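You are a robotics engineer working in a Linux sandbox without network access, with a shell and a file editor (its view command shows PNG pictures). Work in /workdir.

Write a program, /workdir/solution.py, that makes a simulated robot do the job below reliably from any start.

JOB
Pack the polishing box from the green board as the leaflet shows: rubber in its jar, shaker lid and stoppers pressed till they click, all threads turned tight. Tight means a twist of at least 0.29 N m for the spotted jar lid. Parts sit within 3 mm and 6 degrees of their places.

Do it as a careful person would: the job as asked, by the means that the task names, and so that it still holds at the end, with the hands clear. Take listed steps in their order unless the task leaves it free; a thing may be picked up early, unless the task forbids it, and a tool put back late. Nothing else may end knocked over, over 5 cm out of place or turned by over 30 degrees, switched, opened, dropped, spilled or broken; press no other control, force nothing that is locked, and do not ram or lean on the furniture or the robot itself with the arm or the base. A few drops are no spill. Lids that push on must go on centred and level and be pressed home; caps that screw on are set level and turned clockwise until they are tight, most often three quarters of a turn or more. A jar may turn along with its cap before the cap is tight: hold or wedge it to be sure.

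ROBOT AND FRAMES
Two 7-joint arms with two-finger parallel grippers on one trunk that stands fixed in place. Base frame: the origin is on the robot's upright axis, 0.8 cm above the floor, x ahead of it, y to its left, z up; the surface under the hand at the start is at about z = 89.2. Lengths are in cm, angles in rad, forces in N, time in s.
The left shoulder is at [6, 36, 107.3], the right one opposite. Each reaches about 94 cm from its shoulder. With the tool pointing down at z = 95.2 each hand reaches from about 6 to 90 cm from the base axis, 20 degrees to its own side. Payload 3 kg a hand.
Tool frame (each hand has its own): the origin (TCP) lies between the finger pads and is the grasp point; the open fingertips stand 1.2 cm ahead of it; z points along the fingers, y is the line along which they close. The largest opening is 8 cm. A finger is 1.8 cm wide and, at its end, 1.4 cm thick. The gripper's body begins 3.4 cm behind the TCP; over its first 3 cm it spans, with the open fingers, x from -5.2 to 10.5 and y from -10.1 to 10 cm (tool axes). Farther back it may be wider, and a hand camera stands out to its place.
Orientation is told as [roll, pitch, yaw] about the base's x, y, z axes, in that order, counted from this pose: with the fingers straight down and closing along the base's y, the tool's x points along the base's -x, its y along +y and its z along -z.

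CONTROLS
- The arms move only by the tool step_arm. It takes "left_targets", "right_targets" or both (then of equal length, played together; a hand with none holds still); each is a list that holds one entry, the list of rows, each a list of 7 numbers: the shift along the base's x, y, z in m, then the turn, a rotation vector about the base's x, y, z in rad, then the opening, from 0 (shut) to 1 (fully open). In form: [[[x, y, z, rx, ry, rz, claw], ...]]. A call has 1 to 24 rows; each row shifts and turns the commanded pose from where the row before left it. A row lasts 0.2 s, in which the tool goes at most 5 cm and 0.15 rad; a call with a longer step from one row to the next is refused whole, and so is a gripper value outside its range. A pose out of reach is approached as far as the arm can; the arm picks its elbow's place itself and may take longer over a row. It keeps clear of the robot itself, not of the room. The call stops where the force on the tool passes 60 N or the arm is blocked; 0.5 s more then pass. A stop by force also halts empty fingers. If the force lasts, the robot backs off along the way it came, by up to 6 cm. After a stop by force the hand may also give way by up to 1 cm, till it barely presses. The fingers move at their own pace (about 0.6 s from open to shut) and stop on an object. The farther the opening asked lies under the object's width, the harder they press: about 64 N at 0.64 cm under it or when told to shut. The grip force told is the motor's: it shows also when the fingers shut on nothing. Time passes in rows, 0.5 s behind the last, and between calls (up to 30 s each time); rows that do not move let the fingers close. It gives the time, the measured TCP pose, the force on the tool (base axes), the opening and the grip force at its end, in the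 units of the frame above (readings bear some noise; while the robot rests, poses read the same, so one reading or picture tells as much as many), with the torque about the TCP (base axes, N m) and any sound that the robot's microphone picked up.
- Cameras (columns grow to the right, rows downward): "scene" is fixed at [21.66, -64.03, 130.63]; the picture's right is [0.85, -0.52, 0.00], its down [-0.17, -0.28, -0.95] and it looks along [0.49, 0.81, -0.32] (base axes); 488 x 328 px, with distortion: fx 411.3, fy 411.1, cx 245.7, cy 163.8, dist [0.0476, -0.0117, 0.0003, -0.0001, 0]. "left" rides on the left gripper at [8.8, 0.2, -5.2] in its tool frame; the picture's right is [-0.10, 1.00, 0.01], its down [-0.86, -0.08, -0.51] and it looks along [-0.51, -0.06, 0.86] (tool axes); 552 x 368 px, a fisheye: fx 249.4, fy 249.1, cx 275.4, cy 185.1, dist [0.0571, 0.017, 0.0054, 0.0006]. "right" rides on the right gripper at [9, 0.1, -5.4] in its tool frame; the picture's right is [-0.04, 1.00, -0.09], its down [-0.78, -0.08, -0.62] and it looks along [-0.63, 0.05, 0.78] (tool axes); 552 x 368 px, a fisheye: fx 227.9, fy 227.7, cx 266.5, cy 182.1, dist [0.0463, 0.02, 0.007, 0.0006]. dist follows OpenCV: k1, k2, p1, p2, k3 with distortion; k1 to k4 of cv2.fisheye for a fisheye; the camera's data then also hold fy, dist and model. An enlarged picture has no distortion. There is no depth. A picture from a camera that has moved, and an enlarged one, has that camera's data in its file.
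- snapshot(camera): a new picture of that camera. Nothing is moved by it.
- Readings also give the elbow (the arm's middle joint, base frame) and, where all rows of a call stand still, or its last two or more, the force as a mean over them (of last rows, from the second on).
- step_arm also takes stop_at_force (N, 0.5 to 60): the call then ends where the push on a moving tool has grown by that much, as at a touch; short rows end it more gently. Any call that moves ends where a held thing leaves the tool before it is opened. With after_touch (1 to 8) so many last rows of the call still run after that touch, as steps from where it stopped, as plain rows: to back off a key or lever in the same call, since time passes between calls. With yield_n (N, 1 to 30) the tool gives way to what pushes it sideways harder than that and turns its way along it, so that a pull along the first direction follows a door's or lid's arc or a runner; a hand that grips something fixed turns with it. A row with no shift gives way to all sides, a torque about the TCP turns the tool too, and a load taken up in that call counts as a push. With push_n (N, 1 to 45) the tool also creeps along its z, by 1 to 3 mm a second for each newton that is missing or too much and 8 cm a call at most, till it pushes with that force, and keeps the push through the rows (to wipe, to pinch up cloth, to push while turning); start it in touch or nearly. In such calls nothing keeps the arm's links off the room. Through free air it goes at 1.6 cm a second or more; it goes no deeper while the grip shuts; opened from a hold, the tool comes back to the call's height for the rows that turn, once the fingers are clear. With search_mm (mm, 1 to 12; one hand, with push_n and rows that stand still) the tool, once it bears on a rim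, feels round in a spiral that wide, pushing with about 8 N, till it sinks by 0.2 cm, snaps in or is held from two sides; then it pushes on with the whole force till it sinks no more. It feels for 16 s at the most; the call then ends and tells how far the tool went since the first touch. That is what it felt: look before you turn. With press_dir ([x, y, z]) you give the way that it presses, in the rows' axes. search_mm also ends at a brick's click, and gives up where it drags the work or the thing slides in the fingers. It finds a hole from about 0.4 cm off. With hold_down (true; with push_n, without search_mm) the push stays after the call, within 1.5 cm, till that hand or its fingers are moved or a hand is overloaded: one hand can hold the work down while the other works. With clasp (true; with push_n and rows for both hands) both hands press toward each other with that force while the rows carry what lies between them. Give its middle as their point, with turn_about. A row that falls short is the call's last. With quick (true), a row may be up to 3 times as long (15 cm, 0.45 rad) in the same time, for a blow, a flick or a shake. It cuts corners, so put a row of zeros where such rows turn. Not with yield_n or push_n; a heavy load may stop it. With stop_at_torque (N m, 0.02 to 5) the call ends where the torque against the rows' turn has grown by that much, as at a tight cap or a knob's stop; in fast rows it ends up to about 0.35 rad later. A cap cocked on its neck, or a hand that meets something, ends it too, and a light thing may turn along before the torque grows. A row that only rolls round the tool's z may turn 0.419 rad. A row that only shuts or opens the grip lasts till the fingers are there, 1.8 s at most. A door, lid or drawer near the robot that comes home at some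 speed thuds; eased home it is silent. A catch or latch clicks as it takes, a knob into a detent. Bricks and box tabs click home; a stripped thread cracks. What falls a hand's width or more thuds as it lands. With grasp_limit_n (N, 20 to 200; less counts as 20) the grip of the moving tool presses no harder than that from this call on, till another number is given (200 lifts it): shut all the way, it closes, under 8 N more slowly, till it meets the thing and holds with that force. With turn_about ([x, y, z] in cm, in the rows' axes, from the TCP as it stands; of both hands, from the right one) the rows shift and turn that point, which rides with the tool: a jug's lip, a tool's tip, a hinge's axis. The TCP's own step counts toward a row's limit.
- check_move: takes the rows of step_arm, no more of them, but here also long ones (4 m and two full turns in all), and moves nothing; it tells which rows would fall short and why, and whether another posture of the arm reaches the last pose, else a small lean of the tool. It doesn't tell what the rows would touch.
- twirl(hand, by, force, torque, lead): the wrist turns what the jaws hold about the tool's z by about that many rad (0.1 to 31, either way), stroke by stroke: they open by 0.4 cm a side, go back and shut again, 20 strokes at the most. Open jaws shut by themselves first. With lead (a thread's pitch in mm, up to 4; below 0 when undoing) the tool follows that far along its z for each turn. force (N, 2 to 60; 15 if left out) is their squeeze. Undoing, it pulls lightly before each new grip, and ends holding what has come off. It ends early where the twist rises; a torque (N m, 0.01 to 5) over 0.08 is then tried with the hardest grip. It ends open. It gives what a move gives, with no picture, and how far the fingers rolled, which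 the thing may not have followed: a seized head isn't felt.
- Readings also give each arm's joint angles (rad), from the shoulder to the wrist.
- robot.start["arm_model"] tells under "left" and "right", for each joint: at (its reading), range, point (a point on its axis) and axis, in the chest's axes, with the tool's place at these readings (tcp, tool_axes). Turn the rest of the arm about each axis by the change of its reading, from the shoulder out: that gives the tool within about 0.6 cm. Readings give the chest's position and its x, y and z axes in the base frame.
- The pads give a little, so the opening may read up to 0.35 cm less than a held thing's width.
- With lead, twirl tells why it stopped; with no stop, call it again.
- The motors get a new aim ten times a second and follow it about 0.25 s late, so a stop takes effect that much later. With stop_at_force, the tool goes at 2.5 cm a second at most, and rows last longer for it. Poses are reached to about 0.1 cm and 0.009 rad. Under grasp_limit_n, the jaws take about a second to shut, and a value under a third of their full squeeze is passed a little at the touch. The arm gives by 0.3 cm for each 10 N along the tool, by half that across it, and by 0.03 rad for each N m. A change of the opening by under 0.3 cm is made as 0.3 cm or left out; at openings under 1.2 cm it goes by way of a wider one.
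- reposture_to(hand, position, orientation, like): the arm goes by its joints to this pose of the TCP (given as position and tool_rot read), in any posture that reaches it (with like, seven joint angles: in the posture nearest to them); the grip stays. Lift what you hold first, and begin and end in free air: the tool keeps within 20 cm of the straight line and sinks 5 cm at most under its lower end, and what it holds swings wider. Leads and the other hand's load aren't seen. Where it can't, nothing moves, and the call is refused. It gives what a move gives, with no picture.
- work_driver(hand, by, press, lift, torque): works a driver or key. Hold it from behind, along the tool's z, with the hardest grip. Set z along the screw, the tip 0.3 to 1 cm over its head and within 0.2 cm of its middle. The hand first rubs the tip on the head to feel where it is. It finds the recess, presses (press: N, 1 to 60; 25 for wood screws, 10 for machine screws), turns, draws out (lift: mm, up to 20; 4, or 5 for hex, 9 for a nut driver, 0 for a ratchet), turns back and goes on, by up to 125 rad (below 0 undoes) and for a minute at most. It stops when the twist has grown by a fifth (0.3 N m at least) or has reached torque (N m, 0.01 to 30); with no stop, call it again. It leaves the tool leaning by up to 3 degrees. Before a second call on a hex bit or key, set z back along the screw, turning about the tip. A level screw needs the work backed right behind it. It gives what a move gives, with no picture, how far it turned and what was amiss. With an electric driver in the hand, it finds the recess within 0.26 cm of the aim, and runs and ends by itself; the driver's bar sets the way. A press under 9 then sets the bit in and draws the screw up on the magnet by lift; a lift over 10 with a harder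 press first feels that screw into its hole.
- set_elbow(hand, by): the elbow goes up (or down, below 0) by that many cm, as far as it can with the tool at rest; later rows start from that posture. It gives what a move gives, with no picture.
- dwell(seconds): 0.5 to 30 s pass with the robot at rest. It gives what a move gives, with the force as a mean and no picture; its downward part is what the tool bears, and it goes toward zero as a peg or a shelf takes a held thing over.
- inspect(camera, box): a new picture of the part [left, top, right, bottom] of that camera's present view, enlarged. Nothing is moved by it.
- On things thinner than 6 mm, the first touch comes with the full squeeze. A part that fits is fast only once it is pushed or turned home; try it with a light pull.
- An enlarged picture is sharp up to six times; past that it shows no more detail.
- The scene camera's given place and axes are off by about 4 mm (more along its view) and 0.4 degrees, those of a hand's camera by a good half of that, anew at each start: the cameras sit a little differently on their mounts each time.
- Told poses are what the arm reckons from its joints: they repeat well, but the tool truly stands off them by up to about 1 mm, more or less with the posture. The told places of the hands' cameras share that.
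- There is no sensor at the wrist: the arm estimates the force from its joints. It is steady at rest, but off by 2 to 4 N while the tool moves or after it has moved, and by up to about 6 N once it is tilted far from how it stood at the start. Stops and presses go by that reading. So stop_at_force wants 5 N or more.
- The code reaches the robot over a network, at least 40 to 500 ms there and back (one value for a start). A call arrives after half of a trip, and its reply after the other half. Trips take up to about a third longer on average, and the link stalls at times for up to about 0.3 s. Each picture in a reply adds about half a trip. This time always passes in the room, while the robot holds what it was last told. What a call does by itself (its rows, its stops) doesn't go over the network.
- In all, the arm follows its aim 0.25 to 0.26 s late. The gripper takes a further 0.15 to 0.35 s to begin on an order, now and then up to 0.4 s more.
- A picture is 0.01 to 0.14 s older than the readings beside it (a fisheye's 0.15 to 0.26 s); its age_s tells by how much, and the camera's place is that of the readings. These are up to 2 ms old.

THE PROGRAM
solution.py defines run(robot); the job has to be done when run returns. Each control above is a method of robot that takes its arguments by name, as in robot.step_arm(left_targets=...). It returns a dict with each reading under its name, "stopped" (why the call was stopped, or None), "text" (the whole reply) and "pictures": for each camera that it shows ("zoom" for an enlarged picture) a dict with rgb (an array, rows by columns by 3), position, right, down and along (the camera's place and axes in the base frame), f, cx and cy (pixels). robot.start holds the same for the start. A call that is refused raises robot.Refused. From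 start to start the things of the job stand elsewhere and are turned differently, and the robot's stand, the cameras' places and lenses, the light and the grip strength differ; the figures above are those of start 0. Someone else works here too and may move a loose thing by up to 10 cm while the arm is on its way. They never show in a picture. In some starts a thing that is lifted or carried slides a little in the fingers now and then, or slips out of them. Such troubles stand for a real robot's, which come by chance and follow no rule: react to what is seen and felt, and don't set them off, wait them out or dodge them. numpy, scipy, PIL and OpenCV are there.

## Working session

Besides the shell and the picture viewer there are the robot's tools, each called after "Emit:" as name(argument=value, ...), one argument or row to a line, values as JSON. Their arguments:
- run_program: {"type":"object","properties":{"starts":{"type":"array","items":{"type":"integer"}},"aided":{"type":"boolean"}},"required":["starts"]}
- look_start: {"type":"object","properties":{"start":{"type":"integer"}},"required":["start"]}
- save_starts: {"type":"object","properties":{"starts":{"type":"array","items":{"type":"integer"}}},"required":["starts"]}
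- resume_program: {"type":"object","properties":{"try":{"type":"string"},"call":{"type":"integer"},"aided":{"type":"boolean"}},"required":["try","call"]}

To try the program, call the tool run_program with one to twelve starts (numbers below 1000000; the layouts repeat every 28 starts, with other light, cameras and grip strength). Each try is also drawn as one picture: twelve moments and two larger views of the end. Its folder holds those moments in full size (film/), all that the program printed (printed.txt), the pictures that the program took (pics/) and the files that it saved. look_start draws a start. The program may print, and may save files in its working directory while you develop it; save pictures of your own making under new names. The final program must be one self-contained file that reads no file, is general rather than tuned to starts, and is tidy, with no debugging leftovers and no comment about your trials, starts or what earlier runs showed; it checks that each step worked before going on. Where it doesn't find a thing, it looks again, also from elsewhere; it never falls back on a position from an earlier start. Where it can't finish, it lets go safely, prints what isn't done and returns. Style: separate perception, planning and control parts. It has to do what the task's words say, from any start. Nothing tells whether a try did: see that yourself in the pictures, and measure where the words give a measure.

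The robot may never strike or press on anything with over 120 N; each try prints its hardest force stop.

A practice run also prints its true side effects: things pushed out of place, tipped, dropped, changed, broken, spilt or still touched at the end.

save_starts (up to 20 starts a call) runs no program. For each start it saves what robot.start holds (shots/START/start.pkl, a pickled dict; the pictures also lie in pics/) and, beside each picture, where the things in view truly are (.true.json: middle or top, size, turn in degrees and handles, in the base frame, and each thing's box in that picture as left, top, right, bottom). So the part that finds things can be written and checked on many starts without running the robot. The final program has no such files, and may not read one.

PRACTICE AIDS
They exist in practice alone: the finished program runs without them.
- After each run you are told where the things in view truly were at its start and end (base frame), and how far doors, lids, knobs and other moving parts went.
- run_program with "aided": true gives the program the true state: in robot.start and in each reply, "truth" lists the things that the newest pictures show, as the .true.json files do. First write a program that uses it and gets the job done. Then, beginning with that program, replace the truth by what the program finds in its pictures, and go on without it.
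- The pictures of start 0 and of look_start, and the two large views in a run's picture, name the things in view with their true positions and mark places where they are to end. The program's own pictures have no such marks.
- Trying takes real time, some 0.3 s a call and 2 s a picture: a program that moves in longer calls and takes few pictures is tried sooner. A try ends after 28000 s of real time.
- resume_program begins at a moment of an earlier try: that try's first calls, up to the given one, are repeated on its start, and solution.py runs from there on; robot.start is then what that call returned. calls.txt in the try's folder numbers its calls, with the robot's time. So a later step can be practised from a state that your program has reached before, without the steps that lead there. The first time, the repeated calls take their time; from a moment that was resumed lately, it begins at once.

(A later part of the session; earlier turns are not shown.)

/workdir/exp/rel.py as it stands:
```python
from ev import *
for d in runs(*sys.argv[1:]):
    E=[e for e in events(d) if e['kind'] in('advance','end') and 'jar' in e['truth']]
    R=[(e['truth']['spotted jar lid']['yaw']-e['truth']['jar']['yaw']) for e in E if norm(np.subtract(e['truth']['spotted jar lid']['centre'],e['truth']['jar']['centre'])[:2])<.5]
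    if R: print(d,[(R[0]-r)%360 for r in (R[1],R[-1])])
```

Emit:
run_program(
  starts=[2,4,20,22,23,24,25,27],
  aided=true,
)

```text
start 2: the program ran to its end; ended at 1260 s after 594 calls; force stops 0; side effects: none; picture: runs/020_start2/film.png
truly, at the start (base frame, cm): stone polish bottle middle [69.3, -22.0, 95.5], turned 177.0 degrees; stone spirit bottle middle [65.9, -29.1, 95.5], turned -49.0 degrees; stone oil bottle middle [61.7, -18.7, 95.5], turned -52.0 degrees; small rubber jar middle [68.0, 34.5, 92.8], turned -18.0 degrees; small polishing rubber middle [63.6, 23.0, 93.4], turned 85.0 degrees; pumice shaker middle [68.4, 15.3, 92.8], turned 127.0 degrees; short polish brush middle [59.1, 29.3, 96.8], turned -38.0 degrees; shellac stick middle [55.9, -17.3, 91.3], turned 127.0 degrees; small cork block middle [49.7, -29.3, 92.4], turned -120.0 degrees; cork stopper middle [55.4, -25.6, 91.7], turned 69.0 degrees; cork stopper middle [45.0, -14.2, 90.5], turned -100.0 degrees; cork stopper middle [48.5, -5.1, 90.5], turned -42.0 degrees; spotted jar lid middle [72.0, 24.1, 91.3], turned -118.0 degrees; shaker lid middle [82.6, 26.4, 90.6], turned -98.0 degrees; fitted polishing box middle [63.6, -0.1, 93.1], turned -100.0 degrees; baize work board middle [63.8, -0.2, 91.3], turned -100.0 degrees
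truly, at the end (base frame, cm): stone polish bottle middle [69.4, 6.8, 96.7], turned 98.0 degrees; stone spirit bottle middle [68.1, -0.4, 96.7], turned -19.0 degrees; stone oil bottle middle [66.8, -7.0, 96.7], turned -44.0 degrees; small rubber jar middle [61.1, 7.8, 96.2], turned -140.0 degrees; small polishing rubber middle [61.2, 7.9, 96.0], turned -68.0 degrees; pumice shaker middle [59.6, 1.0, 95.4], turned 165.0 degrees; short polish brush middle [66.3, -10.9, 98.1], turned 12.0 degrees; shellac stick middle [62.2, -10.2, 95.2], turned 80.0 degrees; small cork block middle [58.0, -6.4, 95.2], turned 80.0 degrees; cork stopper middle [69.4, 6.8, 101.8], turned 128.0 degrees; cork stopper middle [66.8, -7.0, 101.8], turned 88.0 degrees; cork stopper middle [68.1, -0.4, 101.8], turned -151.0 degrees; spotted jar lid middle [61.1, 7.8, 99.3], turned -140.0 degrees; shaker lid middle [59.6, 1.0, 97.5], turned -157.0 degrees
The box is packed.

start 4: the program ran to its end; ended at 1323 s after 737 calls; force stops 0; side effects: none; picture: runs/020_start4/film.png
truly, at the start (base frame, cm): stone polish bottle middle [81.9, -32.6, 95.6], turned 116.0 degrees; stone spirit bottle middle [98.2, -39.8, 91.4], turned 60.0 degrees; stone oil bottle middle [76.1, -29.0, 95.6], turned -77.0 degrees; small rubber jar middle [65.4, 24.7, 92.9], turned 169.0 degrees; small polishing rubber middle [80.5, 28.2, 91.1], turned -15.0 degrees; pumice shaker middle [62.2, 5.0, 92.9], turned -126.0 degrees; short polish brush middle [56.0, 15.8, 96.9], turned 59.0 degrees; shellac stick middle [70.9, -27.0, 91.3], turned 100.0 degrees; small cork block middle [76.7, -40.1, 92.5], turned -90.0 degrees; cork stopper middle [54.7, -27.5, 90.6], turned 21.0 degrees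; cork stopper middle [66.4, -44.1, 90.5], turned 0.0 degrees; cork stopper middle [57.9, -26.6, 90.5], turned -47.0 degrees; spotted jar lid middle [67.4, 13.9, 91.4], turned 148.0 degrees; shaker lid middle [77.2, 16.1, 91.2], turned -60.0 degrees; checked polishing rubber middle [70.9, 30.3, 91.7]; polish dish middle [64.7, 40.6, 91.2], turned -68.0 degrees
truly, at the end (base frame, cm): stone polish bottle middle [74.3, -1.1, 96.8], turned 108.0 degrees; stone spirit bottle middle [75.8, -8.1, 96.8], turned 118.0 degrees; stone oil bottle middle [77.0, -14.7, 96.8], turned 18.0 degrees; small rubber jar middle [66.5, -3.2, 96.3], turned -18.0 degrees; small polishing rubber middle [66.5, -3.1, 96.0], turned 12.0 degrees; pumice shaker middle [67.3, -10.1, 95.5], turned -135.0 degrees; short polish brush middle [78.1, -18.7, 98.1], turned -10.0 degrees; shellac stick middle [73.9, -19.5, 95.3], turned 101.0 degrees; small cork block middle [68.5, -17.5, 95.3], turned -79.0 degrees; cork stopper middle [77.0, -14.7, 101.8], turned -34.0 degrees; cork stopper middle [74.3, -1.1, 101.8], turned 121.0 degrees; cork stopper middle [75.8, -8.1, 101.8], turned 114.0 degrees; spotted jar lid middle [66.5, -3.2, 99.3], turned 131.0 degrees; shaker lid middle [67.3, -10.1, 97.5], turned -29.0 degrees; lid middle [75.5, 51.7, 103.6], turned -65.0 degrees; polish dish middle [64.7, 40.6, 91.2], turned -68.0 degrees
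The box is packed.

start 20: the program ran to its end; ended at 953 s after 525 calls; force stops 0; side effects: none; picture: runs/020_start20/film.png
truly, at the start (base frame, cm): stone polish bottle middle [61.5, -2.0, 95.8], turned 165.0 degrees; stone spirit bottle middle [64.0, -9.9, 95.8], turned 53.0 degrees; stone oil bottle middle [45.3, -8.8, 95.8], turned 118.0 degrees; small rubber jar middle [69.5, 36.3, 94.3], turned -147.0 degrees; small polishing rubber middle [68.5, 42.8, 93.7], turned -125.0 degrees; pumice shaker middle [60.8, 53.4, 91.9], turned 83.0 degrees; short polish brush middle [55.3, 44.3, 97.2], turned 50.0 degrees; shellac stick middle [55.3, 1.1, 91.6], turned 76.0 degrees; small cork block middle [50.9, -8.8, 93.1], turned 33.0 degrees; cork stopper middle [50.3, 3.6, 92.4], turned 134.0 degrees; cork stopper middle [41.0, 2.6, 90.8], turned 141.0 degrees; cork stopper middle [70.7, -6.9, 92.0], turned 90.0 degrees; spotted jar lid middle [62.2, 45.4, 91.6], turned 7.0 degrees; shaker lid middle [81.3, 52.5, 90.3], turned -96.0 degrees; fitted polishing box middle [60.9, 17.9, 93.4], turned -97.0 degrees; baize work board middle [61.1, 17.9, 91.6], turned -97.0 degrees
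truly, at the end (base frame, cm): stone polish bottle middle [66.3, 25.0, 97.0], turned -171.0 degrees; stone spirit bottle middle [65.3, 17.8, 97.0], turned 96.0 degrees; stone oil bottle middle [64.5, 11.1, 97.0], turned 151.0 degrees; small rubber jar middle [57.9, 25.5, 96.5], turned 106.0 degrees; small polishing rubber middle [57.8, 25.6, 96.3], turned 113.0 degrees; pumice shaker middle [56.7, 18.8, 95.7], turned -54.0 degrees; short polish brush middle [64.4, 7.1, 98.3], turned -10.0 degrees; shellac stick middle [60.0, 7.7, 95.5], turned 83.0 degrees; small cork block middle [55.7, 11.4, 95.5], turned 83.0 degrees; cork stopper middle [66.3, 25.0, 102.0], turned -152.0 degrees; cork stopper middle [64.5, 11.1, 102.0], turned -126.0 degrees; cork stopper middle [65.3, 17.8, 102.0], turned 44.0 degrees; spotted jar lid middle [57.9, 25.5, 99.6], turned 19.0 degrees; shaker lid middle [56.7, 18.8, 97.8], turned -123.0 degrees
The box is packed.

start 22: the program ran to its end; ended at 85 s after 51 calls; force stops 0; side effects: none; picture: runs/020_start22/film.png
truly, at the start (base frame, cm): stone polish bottle middle [73.6, -15.8, 96.3], turned -1.0 degrees; stone spirit bottle middle [68.6, -27.0, 96.3], turned 120.0 degrees; stone oil bottle middle [43.0, -9.0, 91.9], turned -107.0 degrees; small rubber jar middle [78.9, 18.5, 94.8], turned 118.0 degrees; small polishing rubber middle [72.6, 27.6, 94.1], turned -26.0 degrees; pumice shaker middle [66.5, 22.2, 93.6], turned -151.0 degrees; short polish brush middle [67.3, 29.5, 97.7], turned -111.0 degrees; shellac stick middle [58.4, -15.5, 92.0], turned 140.0 degrees; small cork block middle [59.2, -24.6, 93.6], turned -95.0 degrees; cork stopper middle [45.7, -22.0, 91.3], turned 57.0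 degrees; cork stopper middle [50.9, -25.2, 91.2], turned -22.0 degrees; cork stopper middle [53.3, -3.9, 92.5], turned -32.0 degrees; spotted jar lid middle [91.5, 30.2, 90.9], turned -89.0 degrees; shaker lid middle [78.4, 39.9, 90.7], turned -66.0 degrees; fitted polishing box middle [68.1, 2.6, 93.9], turned -107.0 degrees; baize work board middle [68.3, 2.5, 92.1], turned -107.0 degrees
truly, at the end (base frame, cm): stone polish bottle middle [73.6, -15.8, 96.3], turned -1.0 degrees; stone spirit bottle middle [68.6, -27.0, 96.3], turned 120.0 degrees; stone oil bottle middle [43.0, -9.0, 91.9], turned -107.0 degrees; small rubber jar middle [78.9, 18.5, 94.8], turned 118.0 degrees; small polishing rubber middle [72.6, 27.6, 94.1], turned -26.0 degrees; pumice shaker middle [66.5, 22.2, 93.6], turned -151.0 degrees; short polish brush middle [67.3, 29.5, 97.7], turned -111.0 degrees; shellac stick middle [58.4, -15.5, 92.0], turned 146.0 degrees; small cork block middle [59.2, -24.6, 93.6], turned -95.0 degrees; cork stopper middle [45.7, -22.0, 91.3], turned 57.0 degrees; cork stopper middle [50.9, -25.2, 91.2], turned -22.0 degrees; cork stopper middle [53.3, -3.9, 92.5], turned -32.0 degrees; spotted jar lid middle [91.5, 30.2, 90.9], turned -89.0 degrees; shaker lid middle [78.4, 39.9, 90.7], turned -66.0 degrees; fitted polishing box middle [68.1, 2.6, 93.9], turned -107.0 degrees; baize work board middle [68.3, 2.5, 92.1], turned -107.0 degrees
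115, in refine
    scored = [(self.match(pose) * (1.0 if self.is_stable(pose) else 0.75), pose) for pose in flats]
               ~~~~~~~~~~^^^^^^
  File "solution.py", line 985, in match
    return np.average(scores, weights=shares) / self.kind.clarity
           ~~~~~~~~~~^^^^^^^^^^^^^^^^^^^^^^^^
    raise ZeroDivisionError(
        "Weights sum to zero, can't be normalized")
ZeroDivisionError: Weights sum to zero, can't be normalized

start 23: the program ran to its end; ended at 1271 s after 647 calls; force stops 0; side effects: none; picture: runs/020_start23/film.png
truly, at the start (base frame, cm): stone polish bottle middle [67.1, -20.2, 96.9], turned -47.0 degrees; stone spirit bottle middle [68.5, -25.0, 96.9], turned -85.0 degrees; stone oil bottle middle [59.0, -13.9, 96.9], turned 52.0 degrees; small rubber jar middle [73.2, 17.6, 95.4], turned 143.0 degrees; small polishing rubber middle [84.7, 26.2, 93.5], turned -98.0 degrees; pumice shaker middle [67.0, 21.9, 94.2], turned -119.0 degrees; short polish brush middle [59.6, 28.0, 98.3], turned -5.0 degrees; shellac stick middle [54.1, -13.6, 92.6], turned 146.0 degrees; small cork block middle [48.0, -29.7, 92.1], turned 131.0 degrees; cork stopper middle [46.5, -8.1, 93.1], turned 79.0 degrees; cork stopper middle [42.7, -23.7, 93.1], turned 9.0 degrees; cork stopper middle [63.8, -30.5, 91.9], turned 99.0 degrees; spotted jar lid middle [77.5, 28.9, 92.2], turned -171.0 degrees; shaker lid middle [65.2, 38.5, 91.3], turned -42.0 degrees; leaflet middle [86.8, -5.2, 104.0], turned -104.0 degrees; fitted polishing box middle [61.9, 1.2, 94.5], turned -104.0 degrees
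truly, at the end (base frame, cm): stone polish bottle middle [68.1, 7.7, 98.1], turned -45.0 degrees; stone spirit bottle middle [66.4, 0.7, 98.1], turned -17.0 degrees; stone oil bottle middle [64.6, -5.9, 98.1], turned 62.0 degrees; small rubber jar middle [59.9, 9.2, 97.6], turned 9.0 degrees; small polishing rubber middle [60.0, 9.5, 97.3], turned 38.0 degrees; pumice shaker middle [57.8, 2.5, 96.8], turned 148.0 degrees; short polish brush middle [64.1, -9.8, 99.4], turned -125.0 degrees; shellac stick middle [59.9, -8.8, 96.6], turned 166.0 degrees; small cork block middle [55.9, -4.6, 96.6], turned -105.0 degrees; cork stopper middle [68.1, 7.7, 103.1], turned 25.0 degrees; cork stopper middle [64.6, -5.9, 103.1], turned 25.0 degrees; cork stopper middle [66.4, 0.7, 103.1], turned 154.0 degrees; spotted jar lid middle [59.9, 9.2, 100.6], turned -82.0 degrees; shaker lid middle [57.8, 2.5, 98.8], turned -152.0 degrees
The box is packed.

start 24: the program ran to its end; ended at 1068 s after 615 calls; force stops 0; side effects: pb pot lid is still touched; picture: runs/020_start24/film.png
truly, at the start (base frame, cm): stone polish bottle middle [73.5, -19.9, 95.7], turned -145.0 degrees; stone spirit bottle middle [74.5, -24.5, 95.7], turned 34.0 degrees; stone oil bottle middle [66.3, -15.5, 95.7], turned -144.0 degrees; small rubber jar middle [77.1, 18.5, 94.2], turned 139.0 degrees; small polishing rubber middle [81.5, 30.5, 92.3], turned -164.0 degrees; pumice shaker middle [66.3, 21.1, 93.0], turned -101.0 degrees; short polish brush middle [61.4, 27.8, 97.1], turned -115.0 degrees; shellac stick middle [60.8, -14.6, 91.4], turned 151.0 degrees; small cork block middle [62.5, -26.4, 93.0], turned -38.0 degrees; cork stopper middle [59.6, -21.9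, 91.9], turned -81.0 degrees; cork stopper middle [48.2, -16.0, 90.7], turned -73.0 degrees; cork stopper middle [47.0, -26.0, 90.7], turned 136.0 degrees; spotted jar lid middle [70.1, 35.5, 90.3], turned -94.0 degrees; shaker lid middle [67.8, 27.2, 91.3], turned 138.0 degrees; checked polishing rubber middle [79.4, 38.7, 91.8]; fitted polishing box middle [65.9, 1.2, 93.3], turned -100.0 degrees
truly, at the end (base frame, cm): stone polish bottle middle [73.5, -19.9, 95.7], turned -145.0 degrees; stone spirit bottle middle [74.5, -24.5, 95.7], turned 34.0 degrees; stone oil bottle middle [66.2, -15.5, 95.7], turned -144.0 degrees; small rubber jar middle [63.3, 8.9, 96.4], turned 33.0 degrees; small polishing rubber middle [63.2, 8.9, 96.1], turned 81.0 degrees; pumice shaker middle [39.1, 51.7, 119.5], turned -25.0 degrees; short polish brush middle [61.4, 27.8, 97.1], turned -115.0 degrees; shellac stick middle [60.8, -14.6, 91.4], turned 145.0 degrees; small cork block middle [62.5, -26.4, 93.0], turned -38.0 degrees; cork stopper middle [59.6, -21.8, 91.9], turned -81.0 degrees; cork stopper middle [48.2, -16.0, 90.7], turned -73.0 degrees; cork stopper middle [47.0, -26.0, 90.7], turned 136.0 degrees; spotted jar lid middle [63.3, 8.9, 99.4], turned 160.0 degrees; shaker lid middle [38.1, 51.7, 121.2], turned 176.0 degrees
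Stopped: the shaker lid was not found.
Not done: shaker lid, shellac stick, cork block, polish bott

start 25: the program ran to its end; ended at 950 s after 496 calls; force stops 0; side effects: pb stick is still touched; picture: runs/020_start25/film.png
truly, at the start (base frame, cm): stone polish bottle middle [61.5, -25.9, 95.2], turned -17.0 degrees; stone spirit bottle middle [56.1, -4.8, 95.2], turned 175.0 degrees; stone oil bottle middle [49.8, -16.1, 94.0], turned -77.0 degrees; small rubber jar middle [83.4, 14.3, 93.7], turned 107.0 degrees; small polishing rubber middle [78.4, 34.4, 91.8], turned 102.0 degrees; pumice shaker middle [69.4, 19.4, 92.5], turned -93.0 degrees; short polish brush middle [68.9, 26.1, 96.5], turned 79.0 degrees; shellac stick middle [62.6, -17.3, 91.0], turned 6.0 degrees; small cork block middle [53.6, -26.2, 92.0], turned -76.0 degrees; cork stopper middle [70.8, -31.0, 90.2], turned -21.0 degrees; cork stopper middle [71.4, -15.8, 91.4], turned 107.0 degrees; cork stopper middle [76.5, -27.7, 90.2], turned -110.0 degrees; spotted jar lid middle [78.6, 24.4, 91.0], turned -88.0 degrees; shaker lid middle [90.4, 22.1, 90.9], turned -94.0 degrees; fitted polishing box middle [70.6, 1.1, 92.8], turned -108.0 degrees; baize work board middle [70.8, 1.1, 91.0], turned -108.0 degrees
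truly, at the end (base frame, cm): stone polish bottle middle [54.3, 12.7, 94.0], turned 13.0 degrees; stone spirit bottle middle [56.2, -4.8, 95.2], turned 175.0 degrees; stone oil bottle middle [49.8, -16.1, 94.0], turned -77.0 degrees; small rubber jar middle [69.2, 9.2, 95.9], turned -145.0 degrees; small polishing rubber middle [69.3, 9.3, 95.6], turned -49.0 degrees; pumice shaker middle [66.7, 2.8, 95.1], turned -140.0 degrees; short polish brush middle [69.0, 26.1, 96.5], turned 79.0 degrees; shellac stick middle [39.9, -52.0, 120.7], turned -180.0 degrees; small cork block middle [53.6, -26.3, 92.0], turned -76.0 degrees; cork stopper middle [70.8, -31.0, 90.2], turned -21.0 degrees; cork stopper middle [71.4, -15.8, 91.4], turned 107.0 degrees; cork stopper middle [76.5, -27.7, 90.2], turned -110.0 degrees; spotted jar lid middle [69.2, 9.2, 99.0], turned 170.0 degrees; shaker lid middle [66.7, 2.8, 97.1], turned 8.0 degrees
Stopped: the shellac stick was not found.
Not done: shellac stick, cork block, polish bottle, spirit b

start 27: the program ran to its end; ended at 946 s after 550 calls; force stops 0; side effects: none; picture: runs/020_start27/film.png
truly, at the start (base frame, cm): stone polish bottle middle [78.8, -3.7, 96.0], turned -73.0 degrees; stone spirit bottle middle [76.6, -12.4, 96.0], turned 111.0 degrees; stone oil bottle middle [71.6, -0.5, 96.0], turned -72.0 degrees; small rubber jar middle [76.8, 49.5, 93.3], turned 138.0 degrees; small polishing rubber middle [68.7, 34.2, 93.8], turned -4.0 degrees; pumice shaker middle [84.3, 33.5, 93.3], turned -46.0 degrees; short polish brush middle [64.7, 40.3, 97.3], turned 170.0 degrees; shellac stick middle [64.8, -4.5, 91.7], turned 142.0 degrees; small cork block middle [68.4, -13.3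, 93.3], turned 24.0 degrees; cork stopper middle [54.6, -9.6, 92.2], turned -137.0 degrees; cork stopper middle [59.9, -14.5, 90.8], turned 124.0 degrees; cork stopper middle [63.9, -10.7, 92.2], turned -125.0 degrees; spotted jar lid middle [92.8, 40.8, 90.6], turned 6.0 degrees; shaker lid middle [78.7, 41.7, 91.6], turned 46.0 degrees; fitted polishing box middle [71.2, 14.9, 93.6], turned -101.0 degrees; baize work board middle [71.4, 14.8, 91.8], turned -101.0 degrees
truly, at the end (base frame, cm): stone polish bottle middle [77.0, 21.7, 97.2], turned -143.0 degrees; stone spirit bottle middle [75.6, 14.6, 97.2], turned 150.0 degrees; stone oil bottle middle [74.4, 8.0, 97.2], turned -73.0 degrees; small rubber jar middle [68.7, 22.6, 96.7], turned 45.0 degrees; small polishing rubber middle [68.8, 22.6, 96.4], turned -24.0 degrees; pumice shaker middle [67.1, 16.0, 95.9], turned 13.0 degrees; short polish brush middle [74.1, 3.9, 98.5], turned 39.0 degrees; shellac stick middle [69.7, 4.8, 95.7], turned -11.0 degrees; small cork block middle [65.5, 8.6, 95.7], turned 79.0 degrees; cork stopper middle [75.6, 14.6, 102.2], turned -78.0 degrees; cork stopper middle [74.4, 8.0, 102.2], turned 174.0 degrees; cork stopper middle [77.0, 21.7, 102.2], turned -106.0 degrees; spotted jar lid middle [68.7, 22.6, 99.7], turned 178.0 degrees; shaker lid middle [67.1, 16.0, 97.9], turned -25.0 degrees
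The box is packed.
```

```bash
cd /workdir; ./py tools/sm.py 020 | cut -c1-1100; ./py exp/rel.py 020; grep -h "< tighten" runs/020*/log.txt | awk '{printf "%s ",$3}'
```

```text
== 020_start2
. | 68 rubber l[0,0] !rubber is not where it was. | . | . | . | 213 lid l[-15,-15] SLIP !left arm stopped on its way. | 236 lid l[0,0]s | 269 oil r[7,8] rest | 297 stick l[7,8,45,-45] rest | . | . | . | . | . | . | . | 480 stopper l[-23,68] F-0.33 F-0.33 F-0.32 F-0.32 !stopper did not go into its place. | . | 572 brush l[-7,-8] !The box is packed. | END 594 1260.0 cpu 88.51456380
== 020_start20
 doubt stopper;. | . | . | . | . | 222 stick r[9,0,45,-45] rest !shellac stick has shifted. | 229 spirit r[8,8] rest | 261 polish l[8,8] rest | . | . | . | . | . | . | . | 446 stopper r[45,-23,23,-68] rest | . | 506 brush l[7,8] !The box is packed. | END 525 952.6 cpu 89.786280374
== 020_start22
 | END 51 84.9 cpu 9.936028325
== 020_start23
 doubt polish bottle; doubt shaker;69 jar l[8,8] SLIP !left arm stopped on its way. | 91 jar l[8,8]s | . | . | . | . | 281 polish r[7,8] rest | 309 spirit r[7,8] rest | 338 oil l[0,0] rest | . | 394 block r[-23,68,60,-30] rest !right arm stopped on its way. | 430 block r[-30,60] SLIP !right arm stopped on its way. | 453 block r[-30,60]? | . | . | . | . | . | . | 627 brush l[7,8] !The box is packed. | END 647 1270.8 cpu 106.6564142
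== 020_start24
 doubt polish bottle; doubt shellac stick;. | . | . | . | 211 lid l[7,8]s F-0.28 F-0.31 F-0.34 F-0.34 !shaker lid has turned in fingers. | 308 lid r[52,-38] !shaker lid is not where it was. | 371 lid r[45,-45] !shaker lid was missed. | 443 lid r[52,-38] !shaker lid was missed. !Stopped: shaker lid was not found. !Not done: shaker lid, shellac stick, cork block, polis | END 615 1067.6 cpu 230.2628153
== 020_start25
 doubt polish bottle; doubt shellac stick; doubt rubber;. | . | . | . | . | 261 polish r[7,8] rest | 293 stick r[-23,68] !shellac stick is not where it was. | 312 stick r[-23,68]s F2.71s F-0.73s F-1.28s F-1.75 F-0.12 F-0.25 F-0.26 F-0.26 !shellac stick did not go into its place. !Stopped: shellac stick was not found. !Not done: shellac stick, cork block, polish bottle, sp | END 496 949.7 cpu 112.55643612
== 020_start27
 doubt polish bottle; doubt shaker;. | . | . | . | . | 242 spirit r[0,0] rest | 273 block r[7,8] rest | 300 stopper l[0,0] rest | . | 355 block l[0,0]? | . | . | . | . | . | . | 524 brush l[8,8] !The box is packed. | END 550 946.4 cpu 93.391258745
== 020_start4
 doubt brush; doubt rubber; doubt stopper;. | 101 rubber l[-10,0,45,-45] rest !rubber has shifted. | 107 rubber l[9,-8,45,-45] rest !rubber has shifted. | 112 rubber l[10,0,45,-45] rest !rubber has shifted. | 117 rubber l[10,-8,45,-45] rest !rubber has shifted. | 122 rubber l[10,-8,45,-45] rest | . | . | . | . | 332 oil r[7,8] rest | 360 stick r[0,0,38,-52] rest | 386 stick r[37,-52]s | . | . | . | 475 spirit r[31,30,45,-45] rest | . | . | 549 stopper r[0,0,38,-52] rest | 574 stopper r[38,-52]s | 611 stopper l[45,-23,23,-68] rest | 643 stopper r[23,-68]s?? | . | 713 brush r[-7,-7] !The box is packed. | END 737 1323.3 cpu 136.9980422
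020_start2 [270.0, 270.0]
020_start20 [270.0, 270.0]
020_start23 [270.0, 270.0]
020_start24 [270.0, 270.0]
020_start25 [270.0, 270.0]
020_start27 [270.0, 270.0]
020_start4 [270.0, 270.0]
0.36 0.60 0.43 0.40 0.20 0.69 0.60 0.36 0.44 0.59 0.29 0.33 0.34 0.39 
```

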